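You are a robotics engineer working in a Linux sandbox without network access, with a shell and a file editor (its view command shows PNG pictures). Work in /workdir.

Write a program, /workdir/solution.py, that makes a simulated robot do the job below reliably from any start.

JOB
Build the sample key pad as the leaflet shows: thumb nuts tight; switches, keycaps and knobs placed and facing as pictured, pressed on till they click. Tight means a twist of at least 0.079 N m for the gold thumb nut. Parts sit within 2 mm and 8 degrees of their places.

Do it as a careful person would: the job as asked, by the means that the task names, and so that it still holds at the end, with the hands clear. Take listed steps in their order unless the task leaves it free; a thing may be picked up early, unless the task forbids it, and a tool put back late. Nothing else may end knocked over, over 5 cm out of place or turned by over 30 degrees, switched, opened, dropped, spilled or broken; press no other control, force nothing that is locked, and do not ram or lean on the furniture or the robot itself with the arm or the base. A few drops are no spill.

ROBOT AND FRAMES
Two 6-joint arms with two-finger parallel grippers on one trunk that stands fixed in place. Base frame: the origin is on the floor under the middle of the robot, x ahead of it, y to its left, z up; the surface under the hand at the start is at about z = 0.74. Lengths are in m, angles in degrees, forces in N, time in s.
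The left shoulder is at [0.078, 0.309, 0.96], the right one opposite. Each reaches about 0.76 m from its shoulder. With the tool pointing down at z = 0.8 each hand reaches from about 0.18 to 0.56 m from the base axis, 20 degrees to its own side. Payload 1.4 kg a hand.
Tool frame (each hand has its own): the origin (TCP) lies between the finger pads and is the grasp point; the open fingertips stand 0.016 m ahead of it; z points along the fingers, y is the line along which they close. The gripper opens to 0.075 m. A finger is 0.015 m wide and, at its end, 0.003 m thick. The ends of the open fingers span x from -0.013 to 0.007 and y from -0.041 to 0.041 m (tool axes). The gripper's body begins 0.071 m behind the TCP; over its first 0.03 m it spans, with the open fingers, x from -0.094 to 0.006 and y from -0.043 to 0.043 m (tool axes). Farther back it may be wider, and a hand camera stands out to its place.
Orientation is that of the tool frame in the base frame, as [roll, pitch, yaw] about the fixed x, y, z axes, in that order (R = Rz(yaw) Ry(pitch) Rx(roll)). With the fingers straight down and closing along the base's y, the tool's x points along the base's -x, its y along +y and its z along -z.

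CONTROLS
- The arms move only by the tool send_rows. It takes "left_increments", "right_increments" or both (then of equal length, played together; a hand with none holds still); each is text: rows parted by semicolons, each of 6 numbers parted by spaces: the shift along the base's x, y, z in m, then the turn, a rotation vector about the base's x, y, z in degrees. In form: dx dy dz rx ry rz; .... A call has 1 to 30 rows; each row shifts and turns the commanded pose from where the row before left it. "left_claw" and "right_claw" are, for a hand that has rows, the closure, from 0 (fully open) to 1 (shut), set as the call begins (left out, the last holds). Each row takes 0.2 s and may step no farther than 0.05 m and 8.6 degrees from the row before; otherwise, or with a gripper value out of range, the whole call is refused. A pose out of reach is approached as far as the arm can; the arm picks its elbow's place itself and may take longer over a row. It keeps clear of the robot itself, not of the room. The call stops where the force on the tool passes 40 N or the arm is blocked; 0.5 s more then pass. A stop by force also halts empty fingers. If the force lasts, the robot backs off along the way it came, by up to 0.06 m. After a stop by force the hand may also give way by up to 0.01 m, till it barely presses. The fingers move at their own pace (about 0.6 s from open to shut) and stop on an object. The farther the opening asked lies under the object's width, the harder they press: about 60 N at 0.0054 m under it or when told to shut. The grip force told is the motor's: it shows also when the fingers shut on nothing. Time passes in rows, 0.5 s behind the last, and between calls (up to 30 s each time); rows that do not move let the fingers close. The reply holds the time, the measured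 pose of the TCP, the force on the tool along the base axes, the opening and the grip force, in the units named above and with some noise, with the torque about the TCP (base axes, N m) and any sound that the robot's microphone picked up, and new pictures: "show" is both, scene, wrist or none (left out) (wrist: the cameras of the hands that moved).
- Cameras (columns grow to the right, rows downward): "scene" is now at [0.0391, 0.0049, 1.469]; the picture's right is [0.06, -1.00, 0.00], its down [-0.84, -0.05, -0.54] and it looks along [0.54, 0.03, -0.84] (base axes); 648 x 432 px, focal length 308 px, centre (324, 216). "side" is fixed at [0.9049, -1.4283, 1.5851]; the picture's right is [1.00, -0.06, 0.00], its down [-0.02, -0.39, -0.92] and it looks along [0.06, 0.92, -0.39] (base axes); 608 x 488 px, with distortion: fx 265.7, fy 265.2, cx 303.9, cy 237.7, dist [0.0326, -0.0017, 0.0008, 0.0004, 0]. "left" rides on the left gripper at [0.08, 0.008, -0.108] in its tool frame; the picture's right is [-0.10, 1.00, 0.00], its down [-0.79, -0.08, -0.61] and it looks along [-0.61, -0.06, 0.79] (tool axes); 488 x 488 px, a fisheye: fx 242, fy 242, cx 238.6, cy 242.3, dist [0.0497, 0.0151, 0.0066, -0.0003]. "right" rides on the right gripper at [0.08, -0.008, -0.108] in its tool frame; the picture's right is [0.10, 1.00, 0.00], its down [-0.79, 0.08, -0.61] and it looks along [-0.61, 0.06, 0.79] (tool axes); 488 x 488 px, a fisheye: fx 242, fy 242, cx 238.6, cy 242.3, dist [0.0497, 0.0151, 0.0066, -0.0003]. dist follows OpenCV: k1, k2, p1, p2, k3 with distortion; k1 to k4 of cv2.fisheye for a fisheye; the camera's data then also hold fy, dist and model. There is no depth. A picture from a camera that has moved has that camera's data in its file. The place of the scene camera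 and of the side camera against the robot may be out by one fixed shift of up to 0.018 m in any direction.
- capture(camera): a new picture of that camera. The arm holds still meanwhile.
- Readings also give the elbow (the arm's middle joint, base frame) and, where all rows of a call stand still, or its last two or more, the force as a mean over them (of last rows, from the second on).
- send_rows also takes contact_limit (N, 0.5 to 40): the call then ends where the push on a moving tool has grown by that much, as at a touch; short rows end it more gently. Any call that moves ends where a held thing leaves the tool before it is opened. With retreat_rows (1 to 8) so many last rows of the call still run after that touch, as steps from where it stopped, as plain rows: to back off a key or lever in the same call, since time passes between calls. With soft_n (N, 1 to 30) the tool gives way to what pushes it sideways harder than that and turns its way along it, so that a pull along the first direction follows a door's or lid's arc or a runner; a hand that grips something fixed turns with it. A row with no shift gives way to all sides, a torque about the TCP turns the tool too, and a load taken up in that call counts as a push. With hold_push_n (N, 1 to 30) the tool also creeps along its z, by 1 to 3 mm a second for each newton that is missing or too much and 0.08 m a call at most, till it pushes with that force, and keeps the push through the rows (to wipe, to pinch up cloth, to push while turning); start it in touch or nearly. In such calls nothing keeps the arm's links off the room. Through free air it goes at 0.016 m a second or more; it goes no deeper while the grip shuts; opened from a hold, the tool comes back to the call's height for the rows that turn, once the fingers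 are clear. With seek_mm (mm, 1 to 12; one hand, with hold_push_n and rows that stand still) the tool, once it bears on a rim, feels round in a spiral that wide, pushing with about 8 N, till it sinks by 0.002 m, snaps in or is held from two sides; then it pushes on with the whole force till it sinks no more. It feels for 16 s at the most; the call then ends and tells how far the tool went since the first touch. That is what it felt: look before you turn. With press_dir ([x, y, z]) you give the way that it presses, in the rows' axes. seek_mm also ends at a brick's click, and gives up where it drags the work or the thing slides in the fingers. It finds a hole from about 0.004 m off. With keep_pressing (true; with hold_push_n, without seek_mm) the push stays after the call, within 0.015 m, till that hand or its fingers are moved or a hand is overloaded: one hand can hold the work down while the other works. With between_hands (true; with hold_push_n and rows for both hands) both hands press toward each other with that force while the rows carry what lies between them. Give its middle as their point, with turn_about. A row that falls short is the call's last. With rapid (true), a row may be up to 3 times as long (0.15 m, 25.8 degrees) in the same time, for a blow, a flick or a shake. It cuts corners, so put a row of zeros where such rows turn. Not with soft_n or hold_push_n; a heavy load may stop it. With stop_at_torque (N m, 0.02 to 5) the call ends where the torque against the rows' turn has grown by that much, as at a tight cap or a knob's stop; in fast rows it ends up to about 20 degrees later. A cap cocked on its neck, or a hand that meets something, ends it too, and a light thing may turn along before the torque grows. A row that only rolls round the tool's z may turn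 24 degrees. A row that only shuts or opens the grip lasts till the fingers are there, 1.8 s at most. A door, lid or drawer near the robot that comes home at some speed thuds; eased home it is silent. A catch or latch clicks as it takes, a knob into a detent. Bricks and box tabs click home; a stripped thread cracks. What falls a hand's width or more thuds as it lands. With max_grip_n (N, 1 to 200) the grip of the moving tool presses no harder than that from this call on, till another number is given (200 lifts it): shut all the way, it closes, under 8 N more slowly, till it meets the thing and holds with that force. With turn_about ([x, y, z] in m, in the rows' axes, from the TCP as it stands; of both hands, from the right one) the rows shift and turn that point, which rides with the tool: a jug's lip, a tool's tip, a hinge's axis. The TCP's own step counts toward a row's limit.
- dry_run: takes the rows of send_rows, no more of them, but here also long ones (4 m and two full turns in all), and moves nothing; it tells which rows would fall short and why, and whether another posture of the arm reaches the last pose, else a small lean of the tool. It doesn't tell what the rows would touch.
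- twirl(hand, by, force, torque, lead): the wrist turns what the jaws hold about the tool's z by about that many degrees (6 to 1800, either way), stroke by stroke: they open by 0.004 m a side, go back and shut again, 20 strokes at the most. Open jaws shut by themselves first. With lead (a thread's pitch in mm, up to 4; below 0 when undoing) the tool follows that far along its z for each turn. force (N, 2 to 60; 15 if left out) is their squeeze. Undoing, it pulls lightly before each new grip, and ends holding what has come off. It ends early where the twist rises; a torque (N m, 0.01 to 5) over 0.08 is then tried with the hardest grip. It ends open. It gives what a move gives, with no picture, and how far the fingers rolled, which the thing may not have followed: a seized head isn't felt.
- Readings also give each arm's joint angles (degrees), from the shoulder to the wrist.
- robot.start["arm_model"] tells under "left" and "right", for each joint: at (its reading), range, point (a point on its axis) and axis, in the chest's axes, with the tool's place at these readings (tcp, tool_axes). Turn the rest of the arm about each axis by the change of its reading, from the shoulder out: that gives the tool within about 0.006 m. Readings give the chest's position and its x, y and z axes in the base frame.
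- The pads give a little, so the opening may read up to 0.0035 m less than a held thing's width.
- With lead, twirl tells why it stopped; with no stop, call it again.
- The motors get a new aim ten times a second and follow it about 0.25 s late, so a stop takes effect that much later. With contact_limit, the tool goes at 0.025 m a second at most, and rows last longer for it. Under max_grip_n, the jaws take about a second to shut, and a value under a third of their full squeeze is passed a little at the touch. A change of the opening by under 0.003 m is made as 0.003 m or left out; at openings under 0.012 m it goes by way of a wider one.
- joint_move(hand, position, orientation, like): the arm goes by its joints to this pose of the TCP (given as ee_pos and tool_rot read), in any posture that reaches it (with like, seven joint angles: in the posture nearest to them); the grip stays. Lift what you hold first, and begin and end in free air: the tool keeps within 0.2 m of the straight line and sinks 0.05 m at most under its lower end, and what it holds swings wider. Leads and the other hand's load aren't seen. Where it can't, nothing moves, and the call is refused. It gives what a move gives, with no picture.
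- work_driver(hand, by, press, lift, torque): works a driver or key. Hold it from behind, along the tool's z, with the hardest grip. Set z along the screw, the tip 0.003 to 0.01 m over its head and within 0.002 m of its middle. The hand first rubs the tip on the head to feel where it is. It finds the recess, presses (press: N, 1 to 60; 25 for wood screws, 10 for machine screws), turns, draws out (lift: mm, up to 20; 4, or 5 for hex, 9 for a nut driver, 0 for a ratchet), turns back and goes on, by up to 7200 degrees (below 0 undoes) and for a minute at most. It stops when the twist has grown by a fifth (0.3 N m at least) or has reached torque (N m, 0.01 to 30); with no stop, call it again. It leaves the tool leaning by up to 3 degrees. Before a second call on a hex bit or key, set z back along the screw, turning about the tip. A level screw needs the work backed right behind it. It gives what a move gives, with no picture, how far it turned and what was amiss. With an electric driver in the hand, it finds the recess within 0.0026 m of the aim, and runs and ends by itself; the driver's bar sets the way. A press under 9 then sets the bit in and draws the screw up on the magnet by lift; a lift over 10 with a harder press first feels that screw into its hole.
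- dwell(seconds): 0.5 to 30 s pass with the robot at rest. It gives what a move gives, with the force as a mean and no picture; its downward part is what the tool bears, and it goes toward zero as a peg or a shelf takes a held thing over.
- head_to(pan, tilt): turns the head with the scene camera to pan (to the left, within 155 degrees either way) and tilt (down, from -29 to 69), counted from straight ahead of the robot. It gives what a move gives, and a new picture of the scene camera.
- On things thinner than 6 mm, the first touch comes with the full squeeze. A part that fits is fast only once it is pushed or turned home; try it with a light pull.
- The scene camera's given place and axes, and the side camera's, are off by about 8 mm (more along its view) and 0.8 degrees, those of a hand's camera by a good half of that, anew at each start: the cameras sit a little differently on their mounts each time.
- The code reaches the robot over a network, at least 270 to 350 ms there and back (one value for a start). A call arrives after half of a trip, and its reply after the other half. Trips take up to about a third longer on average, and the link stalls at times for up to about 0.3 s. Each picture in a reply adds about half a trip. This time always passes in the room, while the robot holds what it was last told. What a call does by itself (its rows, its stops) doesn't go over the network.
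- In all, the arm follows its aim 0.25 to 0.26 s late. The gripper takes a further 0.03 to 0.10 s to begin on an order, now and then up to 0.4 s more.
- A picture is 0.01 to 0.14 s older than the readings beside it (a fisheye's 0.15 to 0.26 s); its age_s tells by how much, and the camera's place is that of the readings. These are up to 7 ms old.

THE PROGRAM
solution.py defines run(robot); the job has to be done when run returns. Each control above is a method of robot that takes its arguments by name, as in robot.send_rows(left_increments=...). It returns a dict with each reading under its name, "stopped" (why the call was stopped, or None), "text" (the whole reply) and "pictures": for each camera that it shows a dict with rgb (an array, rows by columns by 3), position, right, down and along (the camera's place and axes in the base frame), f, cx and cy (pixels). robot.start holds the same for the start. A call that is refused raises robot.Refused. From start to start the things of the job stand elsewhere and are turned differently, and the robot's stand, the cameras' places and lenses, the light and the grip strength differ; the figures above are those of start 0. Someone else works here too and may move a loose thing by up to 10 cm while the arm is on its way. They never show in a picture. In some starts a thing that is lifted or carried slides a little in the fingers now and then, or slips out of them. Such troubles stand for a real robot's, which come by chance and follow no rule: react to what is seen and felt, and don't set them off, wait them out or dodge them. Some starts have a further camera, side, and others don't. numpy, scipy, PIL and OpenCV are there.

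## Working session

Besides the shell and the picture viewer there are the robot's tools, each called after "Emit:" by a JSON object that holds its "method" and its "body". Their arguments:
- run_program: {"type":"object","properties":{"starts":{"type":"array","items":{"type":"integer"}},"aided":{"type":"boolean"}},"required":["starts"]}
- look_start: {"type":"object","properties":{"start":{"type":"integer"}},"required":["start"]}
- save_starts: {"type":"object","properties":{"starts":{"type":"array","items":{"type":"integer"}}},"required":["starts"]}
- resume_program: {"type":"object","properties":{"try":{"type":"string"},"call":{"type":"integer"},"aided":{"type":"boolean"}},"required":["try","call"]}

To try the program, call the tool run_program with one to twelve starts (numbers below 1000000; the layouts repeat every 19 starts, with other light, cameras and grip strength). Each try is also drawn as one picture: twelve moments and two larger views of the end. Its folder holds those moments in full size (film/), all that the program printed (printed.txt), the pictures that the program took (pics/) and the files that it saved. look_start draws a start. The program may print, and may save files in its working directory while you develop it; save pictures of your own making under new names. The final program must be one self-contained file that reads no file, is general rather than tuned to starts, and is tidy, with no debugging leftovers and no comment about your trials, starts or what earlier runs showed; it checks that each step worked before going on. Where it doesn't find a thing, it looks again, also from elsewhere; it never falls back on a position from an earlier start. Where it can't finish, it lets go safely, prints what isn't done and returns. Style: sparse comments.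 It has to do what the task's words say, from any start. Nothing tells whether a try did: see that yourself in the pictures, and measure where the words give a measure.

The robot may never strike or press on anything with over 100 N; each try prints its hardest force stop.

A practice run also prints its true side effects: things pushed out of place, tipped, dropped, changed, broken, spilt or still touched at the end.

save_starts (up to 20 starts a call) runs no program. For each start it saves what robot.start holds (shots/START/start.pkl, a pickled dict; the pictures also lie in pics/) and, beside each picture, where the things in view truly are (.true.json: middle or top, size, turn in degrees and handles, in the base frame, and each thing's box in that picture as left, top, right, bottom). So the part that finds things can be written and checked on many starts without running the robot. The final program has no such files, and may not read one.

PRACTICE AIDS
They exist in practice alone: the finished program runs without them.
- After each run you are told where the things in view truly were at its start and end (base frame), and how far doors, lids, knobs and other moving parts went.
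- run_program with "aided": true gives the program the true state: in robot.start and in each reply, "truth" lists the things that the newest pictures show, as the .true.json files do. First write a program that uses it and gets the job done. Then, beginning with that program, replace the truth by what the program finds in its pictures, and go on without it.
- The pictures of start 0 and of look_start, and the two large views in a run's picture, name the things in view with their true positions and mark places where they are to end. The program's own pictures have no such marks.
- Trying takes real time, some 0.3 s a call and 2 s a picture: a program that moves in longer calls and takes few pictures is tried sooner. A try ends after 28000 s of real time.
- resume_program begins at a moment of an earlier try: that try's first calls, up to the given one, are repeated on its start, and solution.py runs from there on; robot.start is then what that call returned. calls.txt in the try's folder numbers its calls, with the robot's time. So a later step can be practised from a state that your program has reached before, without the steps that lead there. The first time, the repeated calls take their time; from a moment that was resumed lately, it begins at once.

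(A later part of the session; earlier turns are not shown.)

```bash
cd /workdir; cat src/d_arm.py src/e_world.py src/f_plan.py
```

```text
# ---------------------------------------------------------------- arms

JOINTS = [0, 1, 3, 4, 5, 6]
DOWN = np.diag([-1., 1., -1.])
TIP = np.array([2, 0, 16]) * MM
OPEN = 0.075
BODY = np.array([[-44, 0, -165], [85, 0, -110], [-94, 45, -70], [-94, -45, -70], [0, 70, -70], [0, -70, -70]]) * MM
CAL_SIGMA = np.r_[np.radians([1.5, 1.5, 2, 4, 2, 2.5]), np.radians([3, 3, 5]), [3 * MM] * 3, np.radians([.5] * 3)]
LAG = np.radians([.2, .6, .33, .15, .37, .33])
STIFFNESS = np.array([80., 80, 80, 10, 10, 10])


def facing(heading, pitch=0, roll=0):
    """Fingers down, the camera behind them as seen along the heading; pitch swings them forward."""
    return rz(heading) @ ry(-pitch) @ rx(roll) @ DOWN


class Stuck(Exception):
    """A step did not work out."""


class Arm:
    """Joint angles are as read; tool and camera poses are the true ones, by the calibration."""

    def __init__(self, robot, side):
        self.robot, self.side, self.sign = robot, side, 1 if side == 'left' else -1
        start = robot.start
        model, chest = start['arm_model'][side], np.array(start['chest position'])
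        self.home, self.limits = np.radians(model['at'])[JOINTS], np.radians(model['range'])[JOINTS]
        self.pivots, self.axes = np.array(model['point'])[JOINTS] + chest, unit(np.array(model['axis'])[JOINTS])
        self.flange = pose(model['tcp'] + chest, Rotation.from_matrix(np.transpose(model['tool_axes'])).as_matrix())
        self.read(start)
        self.mount = inv(self.chain(self.q)[0]) @ View(start['pictures'][side]).told
        self.grip = inv(self.mount)
        self.cal = np.zeros(15)
        self.held = self.hold = None
        self.stopped = False
        self.believe(self.q)

    def chain(self, q):
        R, t, pivots, axes = np.eye(3), np.zeros(3), np.zeros((6, 3)), np.zeros((6, 3))
        for j in range(6):
            pivots[j], axes[j] = R @ self.pivots[j] + t, R @ self.axes[j]
            R = R @ turn(self.axes[j] * (q[j] - self.home[j]))
            t = pivots[j] - R @ self.pivots[j]
        return pose(t, R) @ self.flange, pivots, axes

    def levers(self, q):
        """How gravity loads the shoulder, the elbow and the wrist."""
        T, pivots, axes = self.chain(q)
        return np.cross(axes[1:4], carry(T, [-.03, 0, -.1]) - pivots[1:4])[:, 2] + [.3, .2, 0]

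    def bent(self, q, levers=None):
        return q + self.cal[:6] + np.r_[0, self.cal[6:9] * (self.levers(q) if levers is None else levers), 0, 0]

    def camera(self, q):
        return nudge(self.chain(self.bent(q))[0] @ self.mount, self.cal[9:])

    def tool(self, q=None):
        return self.camera(self.q if q is None else q) @ self.grip

    def nominal(self, T, q):
        """Joint angles near q that put the uncalibrated tool at T, or None."""
        q = q.copy()
        for _ in range(25):
            now, pivots, axes = self.chain(q)
            error = np.r_[T[:3, 3] - now[:3, 3], rotvec(T[:3, :3] @ now[:3, :3].T)]
            if np.abs(error).max() < 1e-6:
                return q
            J = np.vstack([np.cross(axes, now[:3, 3] - pivots).T, axes.T])
            step = np.linalg.solve(J.T @ J + 1e-7 * np.eye(6), J.T @ error)
            q += step * min(1, .5 / np.abs(step).max())
            q[2] = max(q[2], np.radians(16))
        return None

    def solve(self, T, seed=None):
        """Joint angles that put the true tool at T, or None."""
        goal = T @ inv(nudge(self.mount, self.cal[9:]) @ self.grip)
        if seed is None:
            wrist = carry(goal, BODY[0]) - self.pivots[0]
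            heading = np.arctan2(wrist[1], wrist[0])
            local = turn(-heading * UP) @ goal[:3, :3]
            roll = np.arctan2(local[1, 0], local[1, 1])
            seed = np.r_[-self.sign * heading, np.radians([40, 70, 55, 90]), self.sign * -roll]
        bent = self.nominal(goal, seed)
        if bent is None:
            return None
        q = bent - self.cal[:6]
        for _ in range(2):
            q = q + bent - self.bent(q)
        return q

    def slack(self, q):
        """Degrees to the nearest joint limit or to the stretched elbow."""
        return np.degrees(min((q - self.limits[:, 0]).min(), (self.limits[:, 1] - q).min(), q[2] - np.radians(18)))

    def may_reach(self, T):
        """Whether the hand at T is clear of the bench and the stand, and not plainly too far off or turned too far."""
        body = carry(T, BODY)
        wrist = body[0] - self.pivots[0]
        at_stand = (body[:, 0] < np.where(BODY[:, 0] > 0, .21, .195)) & (body[:, 2] < .9)
        return body[:, 2].min() > TABLE + .021 and not at_stand.any() and \
            np.hypot(*wrist[:2]) < .615 and unit(wrist[:2]) @ unit(T[1::-1, 1] * [1, -1]) > -.8

    def reaches(self, T, margin=5):
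        """The joint angles for T if it is safely within reach."""
        q = self.solve(T) if self.may_reach(T) else None
        return q if q is not None and self.slack(q) > margin else None

    def read(self, reply):
        self.reply, name = reply, self.side + '_'
        q = np.radians(reply[name + 'joint angles'])[JOINTS]
        T, pivots, axes = self.chain(q)
        R = Rotation.from_euler('xyz', reply[name + 'tool_rot'], degrees=True).as_matrix()
        J = np.vstack([np.cross(axes, T[:3, 3] - pivots).T * 15, axes.T, np.eye(6)])
        error = np.r_[(reply[name + 'ee_pos'] - T[:3, 3]) * 15, rotvec(R @ T[:3, :3].T), np.zeros(6)]
        self.q = q + np.linalg.lstsq(J, error, rcond=None)[0]
        self.width, self.force = reply[name + 'width'], np.array(reply[name + 'ft_force'])

    def send(self, commands, claw=None, **options):
        """Play joint-space commands as rows. Returns the text of the replies."""
        rows, text, pace = [], '', 3 if options.get('rapid') else 1
        for q in commands:
            T = self.chain(q)[0]
            while True:
                step = np.r_[(T - self.aim)[:3, 3], np.degrees(rotvec(T[:3, :3] @ self.aim[:3, :3].T))]
                n = int(max(np.linalg.norm(step[:3]) / .048, np.linalg.norm(step[3:]) / 8.4) / pace) + 1
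                step = np.r_[(step[:3] / n).round(4), (step[3:] / n).round(2)]  # the robot keeps no more digits
                self.aim = pose(self.aim[:3, 3] + step[:3], turn(np.radians(step[3:])) @ self.aim[:3, :3])
                rows.append(' '.join('%.4f' % v for v in step))
                if n == 1:
                    break
        self.command = commands[-1].copy()
        if claw is not None:
            options[self.side + '_claw'] = float(np.clip(1 - claw / OPEN, 0, 1))
        for k in range(0, len(rows), 30):
            options[self.side + '_increments'] = ';'.join(rows[k:k + 30])
            self.read(self.robot.send_rows(**options))
            text += self.reply['text']
            self.stopped = bool(self.reply['stopped']) or 'out of reach' in text
            if self.stopped:
                self.resync()
                break
        return text

    def believe(self, command):
        self.command, self.aim = command.copy(), self.chain(command)[0]

    def resync(self):
        """A stop leaves the commanded pose unknown: command the present one outright."""
        q, T = self.q, self.chain(self.q)[0]
        angles = Rotation.from_matrix(T[:3, :3]).as_euler('xyz', degrees=True)
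        try:
            self.read(self.robot.joint_move(hand=self.side, position=T[:3, 3].round(4).tolist(),
                                            orientation=angles.round(2).tolist(),
                                            like=np.degrees(np.insert(q, 2, 0)).round(1).tolist()))
        except self.robot.Refused:
            pass
        self.believe(q)

    def path(self, q, T, step):
        """Joint angles on a way from q to T that does not dip under the straight line; fast ones ease in and out."""
        goal = self.solve(T)
        if goal is None or self.slack(goal) < 0:
            raise Stuck('the %s arm cannot reach there' % self.side)
        now, far = self.tool(q), np.degrees(np.abs(goal - q).max())
        d = offset(now, T)
        fast = step > .01
        n = int((1 + .3 * fast) * max(np.linalg.norm(d[:3]) / step, far / 7)) + 1 + fast
        shares, way = np.arange(1, n) / n, []
        for s in (1 - np.cos(np.pi * shares)) / 2 if fast else shares:
            between = q + s * (goal - q)
            S = nudge(now, s * d) if far < 25 else self.tool(between)
            S[2, 3] = max(S[2, 3], now[2, 3] + s * (T[2, 3] - now[2, 3]))
            better = self.solve(S, between)
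            way.append(between if better is None or self.slack(better) < 0 else better)
        return way + [goal]

    def lead(self, way):
        """Commands that run ahead of the way by what friction holds each joint back."""
        commands, last, play = [], self.q, np.zeros(6)
        for q in way:
            play = np.clip(play + (q - last) / np.radians(.25), -1, 1)
            commands.append(q + play * LAG)
            if self.held and self.held.spec.weight:
                commands[-1] -= self.load(q, carry(self.tool(q), self.hold[:3, 3]), self.held.spec.weight)
            last = q
        return commands

    def go(self, *poses, step=.04, **options):
        """Move through the poses. Returns the text of the replies."""
        way = [self.q]
        for T in poses:
            way += self.path(way[-1], T, step)
        commands = self.lead(way[1:])
        text = self.send(commands + commands[-1:], **options)
        if self.stopped:
            raise Stuck('the %s arm was stopped on its way' % self.side)
        if step > .01 and np.abs(self.q - way[-1]).max() > np.radians(1.5):
            self.read(self.robot.dwell(seconds=.5))
        return text

    def load(self, q, point, force):
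        """What to add to the command q for the soft joints to push down at the point with this force."""
        _, pivots, axes = self.chain(self.bent(q))
        return np.cross(axes, point - pivots)[:, 2] * -force / STIFFNESS

    def press(self, point, force):
        """Bear down from where the hand stands. Returns the text of the reply."""
        dq = self.load(self.q, point, force)
        goal = self.q + dq + LAG * [0, 1, 1, 0, 0, 0] * np.sign(dq)
        return self.send([self.command + s * (goal - self.command) for s in (.25, .5, .75, 1, 1, 1)])

    def spin(self, start, axis, first, last, push, step, wait=0, **options):
        """Turn the tool, which stood at start, about the upright through axis, pushing down."""
        way = [self.q]
        for angle in np.linspace(first, last, int(abs(last - first) / step) + 2)[1:]:
            q = self.solve(pose(axis, rz(angle)) @ pose(-axis) @ start, way[-1])
            if q is None or self.slack(q) < 0:
                raise Stuck('the %s wrist cannot turn there' % self.side)
            way.append(q)
        commands = [c + self.load(c, axis, push) for c in self.lead(way[1:])]
        return self.send([self.q] * wait + commands, **options)

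    def bearing(self, point):
        return np.degrees(np.arctan2(*(point[:2] - self.pivots[0, :2])[::-1]))

    def viewpoint(self, point, swing, lean=0, height=.23):
        """A pose within reach that has the point in the clear part of the picture, or None."""
        bearing = self.bearing(point)
        for more in range(0, 50, 5):
            R = rz(bearing) @ ry(-lean - more) @ facing(swing * self.sign)
            sight = R @ unit([-.17, 0, 1])
            T = pose(point + sight * height / sight[2] - R @ self.mount[:3, 3], R)
            if self.reaches(T) is not None:
                return T
        return None

    def above(self, T, height):
        """T raised to the height, and drawn in toward the shoulder as far as need be."""
        S = lifted(T, max(0, height - T[2, 3]))
        inward = unit((self.pivots[0] - T[:3, 3]) * [1, 1, 0])
        for k in range(12):
            if self.reaches(pose(k * .01 * inward) @ S, 2) is not None:
                return pose(k * .01 * inward) @ S
        return S

    def jaws(self, width, force=200):
        self.send([self.q] * 2, claw=width, max_grip_n=force)

    def dropped(self):
        return self.held is not None and self.width < (self.held.spec.width - 4.5) * MM

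    def snap(self):
        view = View(self.robot.capture(camera=self.side)['pictures'][self.side])
        view.arm, view.q = self, self.q
        view.hand = moved(hand_shape(self.width).solids, self.grip)
        return view

    def steady_snap(self):
        """A picture taken once the hand has stopped swaying and nothing in sight moves."""
        view = self.snap()
        for _ in range(5):
            last, view = view, self.snap()
            a, b = (cv2.GaussianBlur(v.rgb.mean(2, np.float32), (0, 0), 1.2) for v in (last, view))
            if np.percentile(np.abs(a / a.mean() - b / b.mean()), 99.8) < .3:
                break
        return view

    def find_fingers(self, views):
        """Where the open fingers are in the camera's frame."""
        shape, sigma = hand_shape(self.width, edges=True), spread(4, .05)
        tips = Shape().add(shape)
        keep = shape.points[:, 2] > 13 * MM
        for name in ('points', 'along', 'face1', 'face2', 'smooth'):
            setattr(tips, name, np.repeat(getattr(shape, name)[keep], 2, 0))
        tips.solids = []
        shape.add(tips)
        fits = sorted((v.locate(shape, inv(self.mount), sigma, [], 6) for v in views), key=lambda f: -f.quality)
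        good = [offset(inv(self.mount), f.T) for f in fits if f.quality > fits[0].quality - .1]
        self.grip = nudge(inv(self.mount), np.median(good, 0))
        for view in views:
            view.hand = moved(hand_shape(self.width).solids, self.grip)


# ---------------------------------------------------------------- calibration

FLAT = spread(1000, .1, 1000, height=.1)
STANDING = spread(1000, .2, 1000, height=.7)
LOOSE = spread(1000, 1000)
PICTURE_SLOP = spread(.5, .1)


class Landmark:
    """A thing at rest: its pose, and what is known of that without looking."""

    def __init__(self, T, sigma):
        self.T, self.prior, self.sigma = T, T.copy(), sigma


def lever_arms(T, pivots, axes):
    """How a thing at T seems to move, in its own axes, when the camera turns about each axis."""
    return -np.vstack([(np.cross(axes, T[:3, 3] - pivots) @ T[:3, :3]).T, (axes @ T[:3, :3]).T])


class Calibration:
    """Fits both arms' joint errors and camera mounts, and the landmarks, to all sightings."""

    def __init__(self, arms):
        self.arms, self.sightings = arms, []

    def add(self, view, mark, fit):
        eye = inv(fit.T)
        J = np.c_[np.eye(6)[:, :3], lever_arms(np.eye(4), np.tile(eye[:3, 3], (3, 1)), np.eye(3))]
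        slop = (J * PICTURE_SLOP ** 2) @ J.T + np.diag(spread(.2, .3, .1) ** 2)
        weight = fit.info @ np.linalg.inv(np.eye(6) + slop @ fit.info)
        self.sightings.append((view.arm, view.q, view.arm.levers(view.q), mark, fit.T, weight))

    def solve(self, rounds=2, scale=12):
        marks = list({id(s[3]): s[3] for s in self.sightings}.values())
        slot = {id(m): 30 + 6 * k + np.arange(6) for k, m in enumerate(marks)}
        slot.update({id(a): 15 * k + np.arange(15) for k, a in enumerate(self.arms)})
        for _ in range(rounds):
            sigma = np.concatenate([CAL_SIGMA] * 2 + [m.sigma for m in marks])
            H = np.diag(1 / sigma ** 2)
            g = -np.concatenate([a.cal for a in self.arms] + [offset(m.prior, m.T) for m in marks]) / sigma ** 2
            self.misfit = []
            for arm, q, levers, mark, seen, weight in self.sightings:
                flange, pivots, axes = arm.chain(arm.bent(q, levers))
                eye = nudge(flange @ arm.mount, arm.cal[9:])
                by_joint = lever_arms(mark.T, pivots, axes)
                J = np.c_[by_joint, by_joint[:, 1:4] * levers,
                          np.vstack([-mark.T[:3, :3].T @ eye[:3, :3], np.zeros((3, 3))]),
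                          lever_arms(mark.T, np.tile(eye[:3, 3], (3, 1)), eye[:3, :3].T), np.eye(6)]
                error = offset(mark.T, eye @ seen)
                self.misfit.append(error @ weight @ error)
                W = weight / (1 + self.misfit[-1] / scale)
                i = np.r_[slot[id(arm)], slot[id(mark)]]
                H[np.ix_(i, i)] += J.T @ W @ J
                g[i] += J.T @ W @ error
            step = np.linalg.solve(H, g)
            for arm in self.arms:
                arm.cal += step[slot[id(arm)]]
            for mark in marks:
                mark.T = nudge(mark.T, step[slot[id(mark)]])


# ---------------------------------------------------------------- the bench from above

CELL = 2 * MM
BENCH = np.array([[.16, -.56], [.78, .58]])
GRID = np.stack(np.meshgrid(*(np.arange(a, b, CELL) for a, b in BENCH.T), indexing='ij'), -1)
LEAFLET = .65  # beyond this, what is white may be the upright leaflet
LENGTHS = dict(base=(190, 50, 9), board=(186, 44, 2), plate=(188, 46, 4))
# Against the bench: log brightness, log red over green, log blue over green; then their spreads.
TINTS = dict(red=(-.85, .85, .03, .4, .25, .06), brown=(-.7, .43, -.15, .35, .1, .1),
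             blue=(-.55, -.26, .51, .35, .15, .12), yellow=(-.08, .3, -.91, .3, .07, .25),
             white=(.06, .13, .035, .25, .035, .035), green=(-.21, -.58, -.37, .3, .12, .1),
             orange=(-.45, .66, -.56, .35, .1, .15), grey=(-.23, .1, .11, .3, .035, .04),
             gold=(-.24, .28, -.5, .4, .05, .09), silver=(0, .1, .1, .3, .035, .035))


def disc(radius):
    n = 2 * int(round(radius / CELL)) + 1
    return cv2.getStructuringElement(cv2.MORPH_ELLIPSE, (n, n))


def cells(points):
    """The grid indices under points."""
    i = ((points[..., :2] - BENCH[0]) / CELL).round().astype(int).clip(0, np.array(GRID.shape[:2]) - 1)
    return i[..., 0], i[..., 1]


def grid_hull(points):
    return cv2.convexHull(np.c_[cells(points)[::-1]].astype(np.int32))


def footprint(points, margin):
    mask = cv2.fillConvexPoly(np.zeros(GRID.shape[:2], np.uint8), grid_hull(points), 1)
    return cv2.dilate(mask, disc(margin)) > 0


def tint(colour):
    r, g, b = np.moveaxis(np.log(np.maximum(colour, 1e-3)), -1, 0)
    return np.stack([g, r - g, b - g], -1)


def unlike(tints, colour):
    mean, sigma = np.float32(TINTS[colour]).reshape(2, 3)
    return (((tints - mean) / sigma) ** 2).sum(-1)


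def is_bare(tints):
    return (np.abs(tints[..., 0]) < .6) & (np.hypot(tints[..., 1], tints[..., 2]) < .06)


def covered(view, solids, margin=4):
    """The pixels that these solids cover."""
    mask = np.zeros(view.rgb.shape[:2], np.uint8)
    for _, _, V in solids:
        V = V[::1 + len(V) // 20]
        a, b = np.triu_indices(len(V), 1)
        P = (V[a] + np.linspace(0, 1, 9)[:, None, None] * (V[b] - V[a])).reshape(-1, 3)
        P = P[unit(P)[:, 2] > .3]
        if len(P):
            cv2.fillConvexPoly(mask, cv2.convexHull(view.project(P).round().astype(np.int32)), 1)
    return cv2.dilate(mask, np.ones((2 * margin + 1,) * 2, np.uint8))


class Plan:
    """A picture laid flat on the bench, its colours counted in units of the bench's own."""

    def __init__(self, view, height=5 * MM, masked=()):
        self.view, self.eye, self.level = view, view.eye, TABLE + height
        self.mask = covered(view, view.hand) | covered(view, masked, 2)
        uv, self.seen = self.pixels(self.level)
        rgb = view.sample(smoothed(view), uv)
        view.bench = np.median(rgb[self.seen], 0) if self.seen.any() else np.float32([130] * 3)
        self.colour = rgb / view.bench
        self.tints = tint(self.colour)

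    def pixels(self, level):
        X = carry(inv(self.eye), np.dstack([GRID, np.full(GRID.shape[:2], level)])).astype(np.float32)
        uv = self.view.project(X)
        steep = np.linalg.norm(X, axis=2) < 2.1 * (self.eye[2, 3] - level)
        return uv, steep & self.view.inside(uv) & (self.view.sample(self.mask, uv, cv2.INTER_NEAREST) == 0)

    def patches(self, *kinds):
        """The cells of each patch that has the colours of these long parts."""
        r, g, b = self.colour.transpose(2, 0, 1)
        masks = dict(base=(r > 1.6 * g) & (r > 2.2 * b) & (r > .6), board=(b > 1.2 * g) & (b > 1.22 * r),
                     plate=(g < .62) & (r < 1.5 * b) & (b < 1.5 * r) & (b > .9 * g))
        mask = np.any([masks[kind] for kind in kinds], 0) & self.seen
        mask = cv2.morphologyEx(mask.astype(np.uint8), cv2.MORPH_CLOSE, disc(8 * MM))
        mask = cv2.morphologyEx(mask, cv2.MORPH_OPEN, disc(12 * MM))
        count, labels = cv2.connectedComponents(mask | cv2.dilate(mask, disc(16 * MM)) & ~self.seen)
        return [GRID[(labels == k) & (mask > 0)].astype(np.float32) for k in range(1, count)]

    def long_parts(self, *kinds):
        """Rough poses in the camera's frame of the patches that also have the size of the first."""
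        length, width, top = np.array(LENGTHS[kinds[0]]) * MM
        for patch in self.patches(*kinds):
            centre, size, angle = cv2.minAreaRect(patch)
            scale = length / (max(size) + CELL)
            if .8 < scale < 1.2 and .7 < min(size) * scale / width < 1.4:
                middle = self.eye[:3, 3] + scale * (np.r_[centre, self.level] - self.eye[:3, 3])
                for half in (0, 180):
                    yield inv(self.eye) @ pose(middle - top * UP, rz(angle + half + 90 * (size[1] > size[0])))

    def blobs(self, colour, anywhere):
        """The strength and the place of each small spot of this colour; unless anywhere, only near bare bench."""
        mask = ((unlike(self.tints, colour) < 8) & self.seen).astype(np.float32)
        score = cv2.GaussianBlur(mask, (0, 0), 2.5) - cv2.GaussianBlur(mask, (0, 0), 8)
        peaks = (score > .3) & (score == cv2.dilate(score, np.ones((13, 13), np.uint8)))
        if not anywhere:
            peaks &= cv2.blur((is_bare(self.tints) & self.seen).astype(np.float32), (35, 35)) > .1
        return [(s, np.r_[p, TABLE]) for s, p in zip(score[peaks], GRID[peaks])]

    def carve(self, tops, parts):
        """Lower the map of heights wherever the picture shows, through the air, the bench or what is low on it."""
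        t = tint(smoothed(self.view) / self.view.bench)
        bare, low = (cv2.erode(cv2.medianBlur(mask.astype(np.uint8), 5), np.ones((3, 3), np.uint8)) for mask in (
            is_bare(t), is_bare(t) | (unlike(t, 'white') < 16) | covered(self.view, parts, 2)))
        for height in (0, .006, .012, .018, .032, .055):
            uv, seen = self.pixels(TABLE + height)
            free = self.view.sample(bare, uv, cv2.INTER_NEAREST) > 0
            if height > .015:
                ahead = (GRID[..., 0] - self.eye[0, 3]) * height / (self.eye[2, 3] - TABLE - height)
                free |= (self.view.sample(low, uv, cv2.INTER_NEAREST) > 0) & (GRID[..., 0] + ahead < LEAFLET)
            tops[free & seen] = np.minimum(tops[free & seen], height)
```

```bash
cd /workdir; cat src/f_things.py src/g_bench.py
```

```text
# ---------------------------------------------------------------- the parts

ARROW = np.array([[0, -3.4], [1, 0], [0, 3.4]])
SYMBOLS = dict(white=[ARROW * [-4.5, 1] + [x, 0] for x in (0, 4.3)], green=[ARROW * [6.8, 1] - [2.9, 0]],
               orange=[square(2.5, 6.8, x) for x in (-1.95, 1.95)],
               grey=[ARROW * [5.9, 1] - [3.6, 0], square(2, 6.8, 2.7)])
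SWITCHES, CAPS = ('red', 'brown', 'blue', 'yellow'), ('white', 'green', 'orange', 'grey')
FACE = np.stack(np.meshgrid(*[np.linspace(-5.5, 5.5, 23)] * 2), -1)
PATCH = np.array(list(product(np.arange(-17, 17.1, 1.1), repeat=2))) * MM
# In mm: the heights of its middle, of the fingertips on it and of its top, and its width where it is gripped.
# In degrees: the turn between grips, and the tilts at which it can lie. In N: its weight.
Kind = namedtuple('Kind', 'middle tips top width period rests weight')
KINDS = dict(base=Kind(7, 2.5, DECK, 50, 180, [0], 5.7), board=Kind(5, 2.2, BOARD_THICK, 12, 90, [0], .3),
             plate=Kind(3, .5, PLATE_THICK, 46, 180, [0], .6), nut=Kind(7.5, 4.5, 13.8, 13.5, 15, [0, 90, 180], 0),
             switch=Kind(7.5, 6.5, 10.8, 15.4, 90, [0, 76, 90, 145], 0),
             cap=Kind(5.5, 3.5, 10.5, 18, 90, [0, 90, 180], 0), knob=Kind(8, 5, 16, 18, 15, [0, 90, 180], 0))
GRIP_SPOTS = dict(base=(0, -20, 20), board=SHAFTS, plate=(0, -20, 20))


def upright(T, z=TABLE):
    return pose([T[0, 3], T[1, 3], z], rz(yaw_of(T)))


def colours(view, T, points):
    """The picture's colours at points of a thing (mm), and whether the hand leaves each in sight."""
    X = carry(T, np.asarray(points, float) * MM)
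    uv = view.project(X)
    shown = view.inside(uv) & ~hidden(view.hand, X, MM)
    return view.sample(smoothed(view), uv[:, None])[:, 0], shown


def label_side(view, T):
    """Above zero if the base's white label shows where this pose has it, below if it shows opposite."""
    spots = np.array([[x, -22, DECK] for x in range(-72, -25, 4)])
    (a, seen_a), (b, seen_b) = (colours(view, T, spots * [s, s, 1]) for s in (1, -1))
    white = [np.median(c[s, 2] / c[s, 0]) > .6 if s.sum() > 2 else None for c, s in ((a, seen_a), (b, seen_b))]
    return sum(sign * (2 * w - 1) for sign, w in zip((1, -1), white) if w is not None)


def symbol(colour):
    image = np.zeros((89, 89), np.float32)
    for outline in SYMBOLS[colour]:
        cv2.fillConvexPoly(image, (outline * 8 + 44).round().astype(np.int32), -1 if colour == 'white' else 1)
    return cv2.GaussianBlur(image, (0, 0), 5)[::4, ::4].ravel()


class Thing:
    """A part. T is where it lies (None if unknown or in a hand); seat is its place on the base, once fitted."""

    def __init__(self, kind, colour=None):
        self.kind, self.colour, self.name = kind, colour, (colour + ' ' if colour else '') + kind
        self.shape, self.spec, self.long = SHAPES[kind], KINDS[kind], kind in LENGTHS
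        self.corners, self.middle = self.shape.corners(), self.spec.middle * MM * UP
        self.outline = self.shape.points[::7 if self.long else 12]
        self.opening = (self.spec.width + (16 if self.spec.width > 20 else 12)) * MM
        self.symmetry = 180 if colour == 'orange' else dict(switch=90, nut=1, knob=1).get(kind, 360)
        self.T = self.mark = self.seat = None
        self.missed, self.decoys = [], []

    @property
    def place(self):
        return carry(self.T, self.middle)

    @property
    def tipped(self):
        return not self.long and tilt_of(self.T) > 30

    def rests(self, T):
        self.T = T
        if self.kind in ('board', 'plate') or self.tipped:
            self.mark = Landmark(T, LOOSE)
        else:
            self.mark = Landmark(upright(T), FLAT if self.long else STANDING)

    def lying(self, point, R):
        """The pose with this turn in which it lies at the point."""
        return pose(point - [*(R @ self.middle)[:2], (self.corners @ R[2]).min()], R)

    def aligned(self, T, like):
        """Of the poses in which it looks the same as at T, the one nearest to like."""
        return T @ pose(R=rz(-round(yaw_of(inv(like) @ T) / self.symmetry) * self.symmetry))

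    def seen(self, view, fit):
        """Its pose by a fit. A picture hardly tells how far off a small part is, but that lies on the bench."""
        if self.T is not None and self.T[:3, 2] @ (view.eye @ fit.T)[:3, 2] > .9:
            fit.T = self.aligned(fit.T, inv(view.eye) @ self.T)
        T = view.eye @ fit.T
        ray = unit(carry(T, self.middle) - view.eye[:3, 3])
        low = TABLE - carry(T, self.corners)[:, 2].min()
        return T if self.long else pose(ray * low * ray[2] / (ray[2] ** 2 + .06)) @ T

    def regions(self, view, T):
        """The tints that show on its body, on a switch's foot and stem, and round about it."""
        middle, solids = carry(T, self.middle), moved(self.shape.solids, T)
        across = unit(np.cross(middle, [0, 1, 0]))
        X = middle + PATCH @ [across, np.cross(unit(middle), across)]
        uv = view.project(X)
        tints = tint(view.sample(smoothed(view), uv[:, None])[:, 0] / view.bench)
        core, exact, grown, wide = (depths(solids, X, grow * MM) for grow in (-.7, 0, 1, 3.5))
        body = int(self.kind == 'switch')
        masks = [core[k] < np.delete(grown, k, 0).min(0, initial=9) for k in (body, 0)]
        masks += [exact.argmin(0) > 1, (grown.min(0) > 9) & (wide.min(0) < 9)]
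        shown = view.inside(uv) & ~hidden(view.hand, X, MM)
        return [tints[mask & shown] for mask in masks] if shown[masks[0]].sum() > .5 * masks[0].sum() else None

    def judge(self, plan, fit):
        """How well a fit bears out this small part. Turns a keycap's fit the way its symbol points."""
        view = plan.view
        inner = (self.corners[::1 + len(self.corners) // 30] - self.middle) / MM
        c, shown = colours(view, fit.T, self.middle / MM + np.vstack([inner * s for s in (.4, .6, .75)]))
        if shown.mean() < .5 or fit.count < 20:
            return 0
        c = (c[shown] + 4) / plan.bench
        if self.colour in SWITCHES + ('green', 'orange'):
            c = c[np.argsort(np.linalg.norm(tint(c)[:, 1:], axis=1))[len(c) // 2:]]  # glare washes the others out
        t, tipped = tint(np.median(c, 0)), tilt_of(plan.eye @ fit.T) > 30
        score = fit.quality - .02 * unlike(t, self.colour)
        if self.kind == 'switch':
            return score - .03 * tipped - .3 * (min(SWITCHES, key=lambda colour: unlike(t, colour)) != self.colour)
        if tipped or unit(inv(fit.T)[:3, 3])[2] < .42:
            return score - .04
        face = np.dstack([FACE, np.full((23, 23), self.spec.top)]).reshape(-1, 3)
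        c, shown = colours(view, fit.T, face * ([1, 1, 1] if self.kind == 'cap' else [.7, .7, 1]))
        if shown.mean() < .8:
            return 0
        light = np.log(c[:, 2] + 10)
        if self.kind != 'cap':
            return score + .1 - min(.5, 2.5 * light[shown].std())
        turns = [np.rot90(np.arange(23 * 23).reshape(23, 23), -k).ravel() for k in range(4)]
        match = [np.corrcoef(light[shown], symbol(self.colour)[i][shown])[0, 1]
                 for i in turns[:2 if self.colour == 'orange' else 4]]
        fit.T = fit.T @ pose(R=rz(90 * np.argmax(match)))
        return score + .8 * (np.nan_to_num(max(match)) - .8)

    def identify(self, plan, point, tilts):
        """The score and the fit of this small part near the point, however it is turned."""
        fits = []
        for tilt in tilts:
            sigma = spread(3, 7) if tilt else spread(3, .3, 8, 1.5)
            for yaw in range(0, 360, 20) if tilt % 180 else range(0, self.spec.period, 23):
                T = inv(plan.eye) @ self.lying(point, rz(yaw) @ ry(tilt))
                fit = plan.view.locate(self.shape, T, sigma, plan.view.hand, 1 if tilt else 2)
                fits.append((self.judge(plan, fit), fit))
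        return max(fits, key=lambda f: f[0])

    def grips(self, T):
        """The tool poses, in its own frame, in which to grip it when it lies at T; each with a cost."""
        tipped = not self.long and tilt_of(T) > 30
        middle, level = self.middle, np.eye(4)
        if tipped:
            place = carry(T, self.middle)
            middle = (place[2] - TABLE) * UP
            level = inv(T) @ pose(place - middle, rz(yaw_of(T @ pose(R=rz(90))) - 90))
        spots, wide = GRIP_SPOTS.get(self.kind, [0]), self.spec.width > 20
        for x, heading, pitch, roll in product(spots, range(0, 360, 180 if tipped else self.spec.period),
                                               (0, 15, 30, 42, 50, -15, -30), (0, -7, 7) if wide else [0]):
            for twist in (0, -15, 15, -30, 30) if self.kind in ('switch', 'cap') and pitch > 40 and not tipped else [0]:
                R = facing(heading + twist, pitch, roll)
                low = (self.spec.tips if self.long or not (pitch or tipped) else 2.5) * MM
                low -= min(R[2, 0] * corner for corner in (4.5 * MM, -7.3 * MM))
                tip = middle + [x * MM, 0, 0] + R[:, 2] * (low - middle[2]) / R[2, 2]
                cost = .3 * abs(pitch) + 20 * (pitch > 45) + .5 * abs(x - spots[0]) + 4 * abs(roll) + abs(twist)
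                yield cost, level @ pose(tip - R @ TIP, R)

    def squared(self, G):
        """The grip G once the shutting fingers have turned the part square to them."""
        askew = np.degrees(np.arctan2(G[1, 1], G[0, 1]))
        return pose(R=rz(round(askew / self.spec.period) * self.spec.period - askew)) @ G if self.spec.period == 90 else G

    def raised(self, P, height):
        """The tool pose P, drawn back off it."""
        return pose(height * (self.T[:3, 2] if self.long else UP)) @ P


# ---------------------------------------------------------------- finding things

SURVEY = [(.40, .32, .91, 0, 0, 0), (.52, .38, .91, 0, 15, 0), (.56, .22, .91, -10, 25, 0),
          (.50, .04, .90, -80, 0, 20), (.36, -.02, .89, -80, 0, 0), (.38, .12, .89, -10, 0, -10)]
GOOD = .62


def hand_points(width):
    """Points on the fingers, on the gripper's body and on its camera, in the tool frame."""
    rings = ((16, -5.3, 2.7), (8, -11.4, 4.2), (0, -17.4, 5.6), (-11, -25.6, 7.6), (-30, -32.7, 14.8), (-50, -58, 22))
    fingers = [(x, side * (width / MM / 2 + out), z) for z, far, thick in rings
               for x in np.linspace(far, 6.5, 5) for out in (0, thick) for side in (-1, 1)]
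    body = list(product(range(-94, 10, 17), range(-45, 46, 15), [-71]))
    return np.array(fingers + body + list(product((45, 65, 85), (-25, 0, 25), (-95, -125)))) * MM


class Bench:
    """What is known of the bench, and the looking and moving about that tell it."""

    def __init__(self, robot):
        self.arms, self.ready = [Arm(robot, 'left'), Arm(robot, 'right')], []
        self.calibration = Calibration(self.arms)
        self.base, self.board, self.plate = self.long = [Thing(kind) for kind in LENGTHS]
        self.small = [Thing('cap', c) for c in CAPS] + [Thing('switch', c) for c in SWITCHES] + \
            [Thing(*kind) for kind in (('nut', 'gold'), ('knob', 'silver')) * 2]
        self.tops = np.where(GRID[..., 0] < .18, .13, .08).astype(np.float32)

    def lying_about(self, but=None):
        return [t for t in self.long + self.small if t.T is not None and t is not but]

    def solids(self, view, things):
        return [s for t in things for s in moved(t.shape.solids, inv(view.eye) @ t.T)]

    def heights(self, but=None):
        """How high things stand over each cell: the parts as known, all else as carved out of the pictures."""
        for thing in self.lying_about():
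            if not thing.long or abs(thing.T[2, 3] - TABLE) < .004 and tilt_of(thing.T) < 3:
                self.tops[footprint(carry(thing.T, thing.corners), .008 if thing.long else .011)] = 0
        parts = np.zeros_like(self.tops)
        bodies = [carry(t.T, s[2]) for t in self.lying_about(but) for s in t.shape.solids]
        for V in sorted(bodies, key=lambda V: V[:, 2].max()):
            cv2.fillConvexPoly(parts, grid_hull(V), max(V[:, 2].max() - TABLE, .002))
        own = but is not None and but.T is not None and footprint(carry(but.T, but.corners), .004)
        return np.maximum(parts, np.where(own, np.float32(0), self.tops))

    def travel(self, arm, T, claw=None):
        """Up, across and down to T, no higher than what is on the way calls for. The other arm makes room."""
        self.park(self.arms[arm is self.arms[0]])
        self.cross(arm, T, claw)

    def cross(self, arm, T, claw=None):
        tops = TABLE + cv2.dilate(self.heights(), disc(.01))
        points = hand_points(max(arm.width, claw or 0))
        if arm.held:
            points = np.vstack([points, carry(arm.hold, arm.held.outline)])
        for attempt in range(3):
            now, way = arm.tool(), [T]
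            if np.hypot(*(T - now)[:2, 3]) > .015 or np.linalg.norm(offset(now, T)[3:]) > .15:
                for level in TABLE + np.arange(.04, .2, .012):
                    a, b = arm.above(now, level), arm.above(T, level)
                    start = arm.solve(a, arm.q)
                    X = np.array([carry(arm.tool(q), points) for q in arm.path(arm.q if start is None else start, b, .03)])
                    if (X[..., 2] - tops[cells(X)]).min() > .012:
                        break
                way = [S for S, end in ((a, now), (b, T)) if not close(S, end, 2, 1)] + way
            try:
                return arm.go(*way, step=.04 / (1 + attempt), claw=claw)
            except Stuck:
                if attempt == 2 or not arm.stopped or arm.dropped():
                    raise

    def park(self, arm):
        T = pose([.26, arm.sign * .42, .97], facing(arm.sign * 20))
        if np.linalg.norm((arm.tool() - T)[:3, 3]) > .04:
            self.cross(arm, T)

    def tour(self, arm):
        views = []
        for x, y, z, heading, pitch, roll in SURVEY:
            T = pose([x, y * arm.sign, z], facing(heading * arm.sign, pitch, roll * arm.sign))
            if arm.reaches(T) is not None:
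                self.travel(arm, T, None if arm.held else OPEN)
                views.append(arm.steady_snap())
        return views

    def look(self, arm, point, swing=0, lean=0, height=.23):
        """A list with a picture of the point, or none if the arm has no such view of it."""
        T = arm.viewpoint(point, swing, lean, height)
        if T is None:
            return []
        self.travel(arm, T, None if arm.held else OPEN)
        return [arm.steady_snap()]

    def spot_long(self, view, thing):
        """The best fit of a long part anywhere in the picture, or None."""
        bare = thing is self.base and self.board.seat is None
        kinds = LENGTHS if thing is self.base and not bare else [thing.kind]
        poses = [T for T in Plan(view).long_parts(*kinds) if not bare or label_side(view, T) >= 0]
        for rolls in ([0], [-30, -15, 15, 30])[:2 - (thing is self.base)]:
            fits = [view.locate(thing.shape, T @ pose(R=rx(roll)), spread(4, 5, 3, 4 if len(kinds) == 1 else 10), view.hand)
                    for T in poses for roll in rolls]
            fits = [f for f in fits if f.quality > (GOOD if len(kinds) == 1 else .5)
                    and (not bare or label_side(view, f.T) > 0)]
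            if fits:
                return max(fits, key=lambda f: f.quality)
        return None

    def spot_small(self, views, things, least=GOOD, reach=.38, tipped=False):
        """Look for these small parts at the spots of their colours, nearest first."""
        spots, tried = [], []
        for view in views:
            plan = Plan(view, 7 * MM, self.solids(view, [t for t in self.long if t.T is not None]))
            spots += [(np.linalg.norm(point - plan.eye[:3, 3]), strength, plan, colour, point)
                      for colour in {t.colour for t in things} for strength, point in plan.blobs(colour, least < GOOD)]
        for far, _, plan, colour, point in sorted(spots, key=lambda s: s[0] - .3 * s[1]):
            thing = next((t for t in things if t.colour == colour and t.T is None), None)
            if thing is None or far > reach or sum(c == colour and apart(p, point) < .012 for c, p in tried) > 1:
                continue
            others = [t.place for t in self.small if t.T is not None]
            if any(apart(p, point) < .01 for p in others + thing.decoys) or len(tried) > (12 if tipped else 150):
                continue
            tried.append((colour, point))
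            score, fit = thing.identify(plan, point, thing.spec.rests if tipped else [0])
            T = thing.seen(plan.view, fit)
            if score > least - .06 * (thing.kind == 'switch') and all(apart(p, T[:3, 3]) > .012 for p in others):
                thing.rests(T)

    def recalibrate(self, rounds=2, scale=12):
        self.calibration.solve(rounds, scale)
        for thing in self.lying_about():
            thing.T = thing.mark.T

    def calibrate(self, views, gate):
        """Find the long parts in the pictures and fit the arms' errors to them. One off by the gate has been moved."""
        things, seen = [t for t in self.long if t.seat is None], set()
        for view in views:
            for thing in things:
                fit = self.spot_long(view, thing)
                if fit:
                    if thing.T is None or not close(thing.T, view.eye @ fit.T, gate, 15):
                        thing.rests(view.eye @ fit.T)
                    self.calibration.add(view, thing.mark, fit)
                    seen.add((view, thing))
        for scale in (1e4, 300):
            self.recalibrate(2, scale)
        for sigma in (spread(4, 1.5), spread(2, .7)):
            for view, thing in product(views, things):
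                if thing.T is not None and (view, thing) not in seen:
                    fit = view.locate(thing.shape, inv(view.eye) @ thing.T, sigma, view.hand)
                    if fit.quality > GOOD and fit.count > 100:
                        self.calibration.add(view, thing.mark, fit)
                        seen.add((view, thing))
            self.recalibrate(3)

    def survey(self, views):
        """Find the small parts in the pictures, fit the arms' errors to them too, and map what else stands about."""
        seen = set()
        for sigma in (spread(4, .5, 5, 2), spread(2, .3, 4, 1)):
            self.spot_small(views, [t for t in self.small if t.T is None and t.seat is None])
            for view, thing in product(views, self.lying_about()):
                if not thing.long and (view, thing) not in seen and np.linalg.norm(thing.place - view.eye[:3, 3]) < .3:
                    fit = view.locate(thing.shape, inv(view.eye) @ thing.T, sigma, view.hand, 2)
                    if fit.quality > .55 and fit.count > 60:
                        self.calibration.add(view, thing.mark, fit)
                        seen.add((view, thing))
            self.recalibrate(3)
        self.map(views)

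    def map(self, views):
        for view in views:
            Plan(view).carve(self.tops, self.solids(view, self.lying_about()))

    def hunt(self, thing, views):
        """Look more closely at the patches of a long part's colour till it is found. Returns the new pictures."""
        extra, tried = [], []
        patches = [(c, v.arm) for v in views for c in Plan(v).patches(thing.kind) if 250 < len(c) < 3500]
        for patch, arm in sorted(patches, key=lambda p: abs(len(p[0]) - 2100)):
            point = np.r_[patch.mean(0), TABLE]
            if sum(apart(point, p) < .06 for p in tried) < 2 and len(tried) < 8:
                tried.append(point)
                extra += self.look(arm, point, (0, -60)[len(tried) % 2], height=.26)
                if extra and self.spot_long(extra[-1], thing):
                    break
        return extra

    def get_bearings(self, arm):
        """Look over this arm's side of the bench and calibrate the arm on what lies there."""
        views = self.tour(arm)
        arm.find_fingers(views)
        for thing in self.long:
            if thing.T is None and thing.seat is None and not any(self.spot_long(v, thing) for v in views):
                views += self.hunt(thing, views)
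        self.calibrate(views, 55)
        looks = [(self.plate, -80, 0), (self.plate, 30, 25), (self.board, 60, 0), (self.board, -50, 20),
                 (self.base, 70, 15), (self.base, 0, -10), (self.base, -70, 0), (self.base, -30, 25)]
        near = [v for thing, swing, lean in looks if thing.T is not None and apart(thing.place, arm.pivots[0]) < .66
                for v in self.look(arm, thing.place, swing, lean, .19)]
        self.calibrate(near, 30)
        arm.find_fingers(views + near)
        self.survey(views + near)
        self.ready.append(arm)

    def spot(self, views, thing, thorough):
        """Whether a thing that was lost shows in these pictures."""
        self.map(views)
        for view in views:
            fit = thing.long and self.spot_long(view, thing)
            if fit:
                thing.rests(view.eye @ fit.T)
        for least, tipped in ((GOOD, False), (GOOD, True), (.5, False), (.5, True))[:4 if thorough else 2]:
            if thing.T is None and not thing.long:
                self.spot_small(views, [thing], least, .4, tipped)
        return thing.T is not None

    def search(self, thing, last=None):
        """Find a thing: near where it was last, else anywhere on the bench, and again from other sides."""
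        thing.T = None
        arms = [arm for arm in self.ready if arm.held] or self.ready
        if last is not None:
            arm = min(arms, key=lambda arm: apart(arm.pivots[0], last))
            for swing, height in ((0, .22), (70, .26), (-70, .26)):
                if self.spot(self.look(arm, last, swing, 0, height), thing, False):
                    return
        for arm in arms:
            views = self.tour(arm)
            if self.spot(views + (self.hunt(thing, views) if thing.long else []), thing, False):
                return
        for arm, x in product(arms, (.3, .47, .64)):
            views = [v for y in (.44, .26, .08) for v in self.look(arm, np.array([x, y * arm.sign, TABLE]), 60 - 200 * y)]
            if self.spot(views, thing, True):
                return
        raise Stuck('cannot find the ' + thing.name)

    def see(self, view, thing, sigma):
        """A fit of the thing near where it is believed to be."""
        near = [t for t in self.lying_about(thing) if t.long or apart(t.place, thing.place) < .12]
        if thing.tipped or thing in (self.board, self.plate):
            sigma = np.r_[[sigma[0]] * 3, [sigma[5]] * 3]
        return view.locate(thing.shape, inv(view.eye) @ thing.T, sigma, view.hand + self.solids(view, near))

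    def confirm(self, arm, thing):
        """Look at the thing under the hand till a picture bears out the one before. Returns whether it is there."""
        for misses in range(4):
            view = arm.snap()
            fit = self.see(view, thing, spread(4, .4, 3 if thing.long else 6, 1.5))
            score = fit.quality
            if not thing.long:
                plan = Plan(view)
                score = thing.judge(plan, fit)
                for tilts in ([0], thing.spec.rests[1:])[:misses]:
                    if score < .55:
                        score, fit = max((score, fit), thing.identify(plan, thing.place * [1, 1, 0] + TABLE * UP, tilts),
                                         key=lambda f: f[0])
            if score > .5 - .04 * misses:
                T = thing.seen(view, fit)
                if close(thing.T, T, 4, 6):
                    if not close(thing.mark.T, T, 7, 8):
                        thing.rests(T)
                    self.calibration.add(view, thing.mark, fit)
                    self.recalibrate(1)
                    thing.T = thing.seen(view, fit)
                    return True
                thing.T = T
        return False
```

```bash
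cd /workdir; cat src/h_hands.py; cat src/z_run.py
```

```text
# ---------------------------------------------------------------- picking up and putting down

ANCHORS = np.array([[.36, .24], [.36, -.24], [.41, 0], [.45, .15], [.45, -.15], [.3, .38], [.3, -.38]])
SPOTS = GRID[40:200:4, 40:-40:4].reshape(-1, 2)


def room_map(blocked):
    """The distance of each cell from the nearest blocked one."""
    return cv2.distanceTransform((~blocked).astype(np.uint8), cv2.DIST_L2, 3) * CELL


def rights(arm, G):
    """True if a tipped part in this grip can be stood up without the hand meeting the bench, else None."""
    return carry(G, BODY)[:, 2].min() > 0 or None


class Handler(Bench):
    """Gets things into a hand, by way of a free spot on the bench where one grip will not do."""

    def __init__(self, robot):
        super().__init__(robot)
        self.reserved = np.zeros(GRID.shape[:2], bool)

    def clash_meter(self, thing):
        """A function that tells how badly the hand, opened for the thing, runs into others at a pose."""
        tops, points = self.heights(thing), hand_points(thing.opening)
        maps = [(TABLE + cv2.dilate(tops, disc(margin)), weight) for margin, weight in ((.002, 6), (.006, 1))]

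        def clash(P):
            X = carry(P, points)
            return sum(weight * max(0, (tops[cells(X)] - X[:, 2]).max() / MM) for tops, weight in maps)
        return clash

    def holds(self, thing, T, clash, goal_for=None):
        """(cost, arm, grip) for each way to grip the thing at T, or only those that suit a goal."""
        for (cost, G), arm in product(thing.grips(T), self.ready):
            P = T @ G
            if goal_for and goal_for(arm, G) is None:
                continue
            q = arm.reaches(P)
            if q is not None and arm.reaches(lifted(P, .028), 2) is not None:
                missed = sum(close(P, M, 8, 10) for M in thing.missed)
                yield cost + clash(P) + .5 * max(0, 25 - arm.slack(q)) + 60 * missed, arm, G

    def landings(self, thing, tilt):
        """Free places on the bench for the thing with this tilt, turned every way."""
        room = room_map((self.heights(thing) > 0) | self.reserved)
        for yaw in range(0, 360, 15 if thing.long else 30):
            T = thing.lying(TABLE * UP, rz(yaw) @ ry(tilt))
            free = room[cells(SPOTS[:, None] + carry(T, thing.outline)[:, :2])].min(1)
            merits = np.minimum(free, .03) - .12 * np.linalg.norm(SPOTS - ANCHORS[:, None], axis=2)
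            for k in set(np.where(free > .008, merits, -9).argmax(1)):
                if free[k] > .008:
                    yield (.03 - min(free[k], .03)) / MM, pose([*SPOTS[k], 0]) @ T

    def staging(self, thing, holds, clash, goal_for=None):
        """(arm, grip, place) to put the thing where a grip suits the goal, or at least to stand it up further."""
        tilt = tilt_of(thing.T) if thing.T is not None and thing.tipped else 0
        for rest, lean in product([r for r in thing.spec.rests if r < tilt - 40] or [0], (0, 12, 22)[:1 + 2 * (tilt > 0)]):
            best, later = (np.inf,), {}
            landings = list(self.landings(thing, rest + lean))
            for (cost, arm, G), (k, (tight, T)) in product(holds[:40], enumerate(landings)):
                P = T @ thing.squared(G)
                cost += tight + 60 * apart(T[:3, 3], thing.place if thing.T is not None else arm.tool()[:3, 3])
                if cost + later.get(k, 0) > best[0] - 3 or not arm.may_reach(P):
                    continue
                cost += clash(P)
                if cost > best[0] - 3 or arm.reaches(P, 8) is None or arm.reaches(lifted(P, .025)) is None:
                    continue
                then = rights if rest else None if tilt else goal_for
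                if then and k not in later:
                    there = thing.lying(carry(T, thing.middle) * [1, 1, 0] + TABLE * UP, T[:3, :3] @ ry(-lean))
                    later[k] = min((h[0] for h in islice(self.holds(thing, there, clash, then), 4)), default=np.inf)
                best = min(best, (cost + later.get(k, 0), arm, G, T), key=lambda b: b[0])
            if best[0] < np.inf:
                return best
        return np.inf, None, None, None

    def plan(self, thing, goal_for):
        """(arm, grip, place on the way or None) for the thing's next move."""
        clash = self.clash_meter(thing)
        holds = sorted(self.holds(thing, thing.T, clash), key=lambda h: h[0])
        direct = next((h for h in holds if goal_for and not thing.tipped and goal_for(*h[1:]) is not None), (np.inf,))
        if holds and direct[0] > holds[0][0] + 40:
            staged = self.staging(thing, holds, clash, goal_for)
            if staged[0] + 30 < direct[0]:
                return staged[1:]
        if direct[0] == np.inf:
            thing.T, thing.missed = None, []
            raise Stuck('no hand can get at the ' + thing.name)
        return direct[1], direct[2], None

    def fetch(self, thing, goal_for=None):
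        """Get the thing into a hand so that goal_for(arm, grip) has a goal for it. Without that, only move it aside."""
        for _ in range(12):
            if thing.T is None:
                self.search(thing)
            arm, G, landing = self.plan(thing, goal_for)
            if self.pick(arm, thing, G, exact=landing is None or thing.long):
                if landing is None:
                    return arm, goal_for(arm, G)
                self.put(arm, landing)
                if goal_for is None:
                    return arm, landing
        raise Stuck('cannot get hold of the ' + thing.name)

    def pick(self, arm, thing, G, exact):
        """Returns whether the thing is in the hand; if not, where it lies has been seen anew."""
        planned = thing.T
        opening = thing.opening + .006 * (not close(G, thing.squared(G), 9, 5))
        self.travel(arm, thing.raised(planned @ G, .026), opening)
        if not self.confirm(arm, thing):
            thing.decoys = thing.decoys[-2:] + [thing.place] * any(apart(thing.place, M[:3, 3]) < .01 for M in thing.missed)
            thing.missed.append(thing.T)
            self.search(thing, thing.place)
            return False
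        if not close(planned, thing.T, 8, 8):
            return False
        aim, leeway = np.zeros(3), (3 if not exact else 1 if thing.kind == 'switch' else 1.5) * MM
        for attempt in range(6):
            P = thing.T @ G
            arm.go(thing.raised(P, .012), pose(aim) @ P, step=.004)
            view = arm.snap()
            fit = self.see(view, thing, spread(1.5, .3, 2, .7))
            if fit.quality < .3:
                break
            thing.T = thing.seen(view, fit)
            miss = carry(thing.T @ G, TIP) - carry(arm.tool(), TIP)
            if np.abs(miss / [2.5 * MM, 2.5 * MM, leeway]).max() < 1 + .1 * attempt:
                if self.grip(arm, thing, G):
                    return True
                break
            aim += .4 * (carry(P, TIP) - carry(arm.tool(), TIP)).clip(-.003, .003)
        thing.missed.append(P)
        arm.jaws(opening)
        arm.go(thing.raised(P, .026), step=.008)
        return False

    def grip(self, arm, thing, G):
        """Shut the fingers, which centre and square the thing, and lift it."""
        error = offset(np.eye(4), inv(arm.tool()) @ thing.T @ G) * [1, 0, 1, 0, 1, 0]
        arm.jaws(0)
        if not -3.5 < arm.width / MM - thing.spec.width < 1.5:
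            return False
        self.heights()
        away = thing.raised(arm.tool(), .022)
        arm.held, arm.hold, thing.T = thing, nudge(np.eye(4), error) @ inv(thing.squared(G)), None
        arm.go(away, step=.008)
        self.see_held(arm.snap())
        return True

    def see_held(self, view):
        """See how the thing sits in the fingers now. Returns its solids in the camera's frame."""
        arm, thing = view.arm, view.arm.held
        if arm.dropped():
            raise Stuck('the %s slipped out' % thing.name)
        sigmas = (spread(1.5, 1.5), spread(4, 6)) if thing.long else (spread(1.2, .8, 1.5, .4), spread(2.5, 6, 3, 1))
        fit, slid = (view.locate(thing.shape, arm.grip @ arm.hold, sigma, view.hand) for sigma in sigmas)
        fit = slid if slid.quality > fit.quality + .1 else fit
        if fit.quality > .33:
            arm.hold = thing.aligned(inv(arm.grip) @ fit.T, arm.hold)
        return moved(thing.shape.solids, arm.grip @ arm.hold)

    def let_go(self, arm):
        thing, arm.held = arm.held, None
        arm.send([arm.q] * 2)
        arm.jaws(thing.opening)
        arm.go(lifted(arm.tool(), .026), step=.008)

    def put(self, arm, T):
        thing = arm.held
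        self.travel(arm, lifted(T @ inv(arm.hold), .018))
        self.see_held(arm.snap())
        arm.go(lifted(T @ inv(arm.hold), .008), lifted(T @ inv(arm.hold), -.005), step=.004)
        there = arm.tool() @ arm.hold
        if there[2, 3] - T[2, 3] > .006:
            self.tops[footprint(carry(T, thing.corners), .004)] = .02
            raise Stuck('something is in the way of the ' + thing.name)
        self.let_go(arm)
        rest = min(thing.spec.rests, key=lambda r: abs(r - tilt_of(T)))
        thing.rests(thing.lying(carry(there, thing.middle) * [1, 1, 0] + TABLE * UP,
                                rz(yaw_of(there @ pose(R=rz(90))) - 90) @ ry(rest)))
        if not self.confirm(arm, thing):
            self.search(thing, thing.place)

    def recover(self):
        """After a mishap: put down what a hand still holds, and find what it has lost."""
        for arm in self.arms:
            thing = arm.held
            if arm.dropped():
                arm.held = None
                self.search(thing, carry(arm.tool(), TIP) * [1, 1, 0] + TABLE * UP)
            elif thing:
                arm.go(arm.above(arm.tool(), arm.tool()[2, 3] + .02), step=.008)
                landing = self.staging(thing, [(0, arm, inv(arm.hold))], self.clash_meter(thing))[3]
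                if landing is None:
                    raise Stuck('no room to put down the ' + thing.name)
                self.put(arm, landing)


def run(robot):
    job = Job(robot)
    try:
        job.build()
    except (Stuck, robot.Refused) as trouble:
        print('Stopped:', trouble)
        print('Not done:', ', '.join((colour + ' ' if colour else '') + kind for kind, colour, _ in job.steps))
    job.finish()
```

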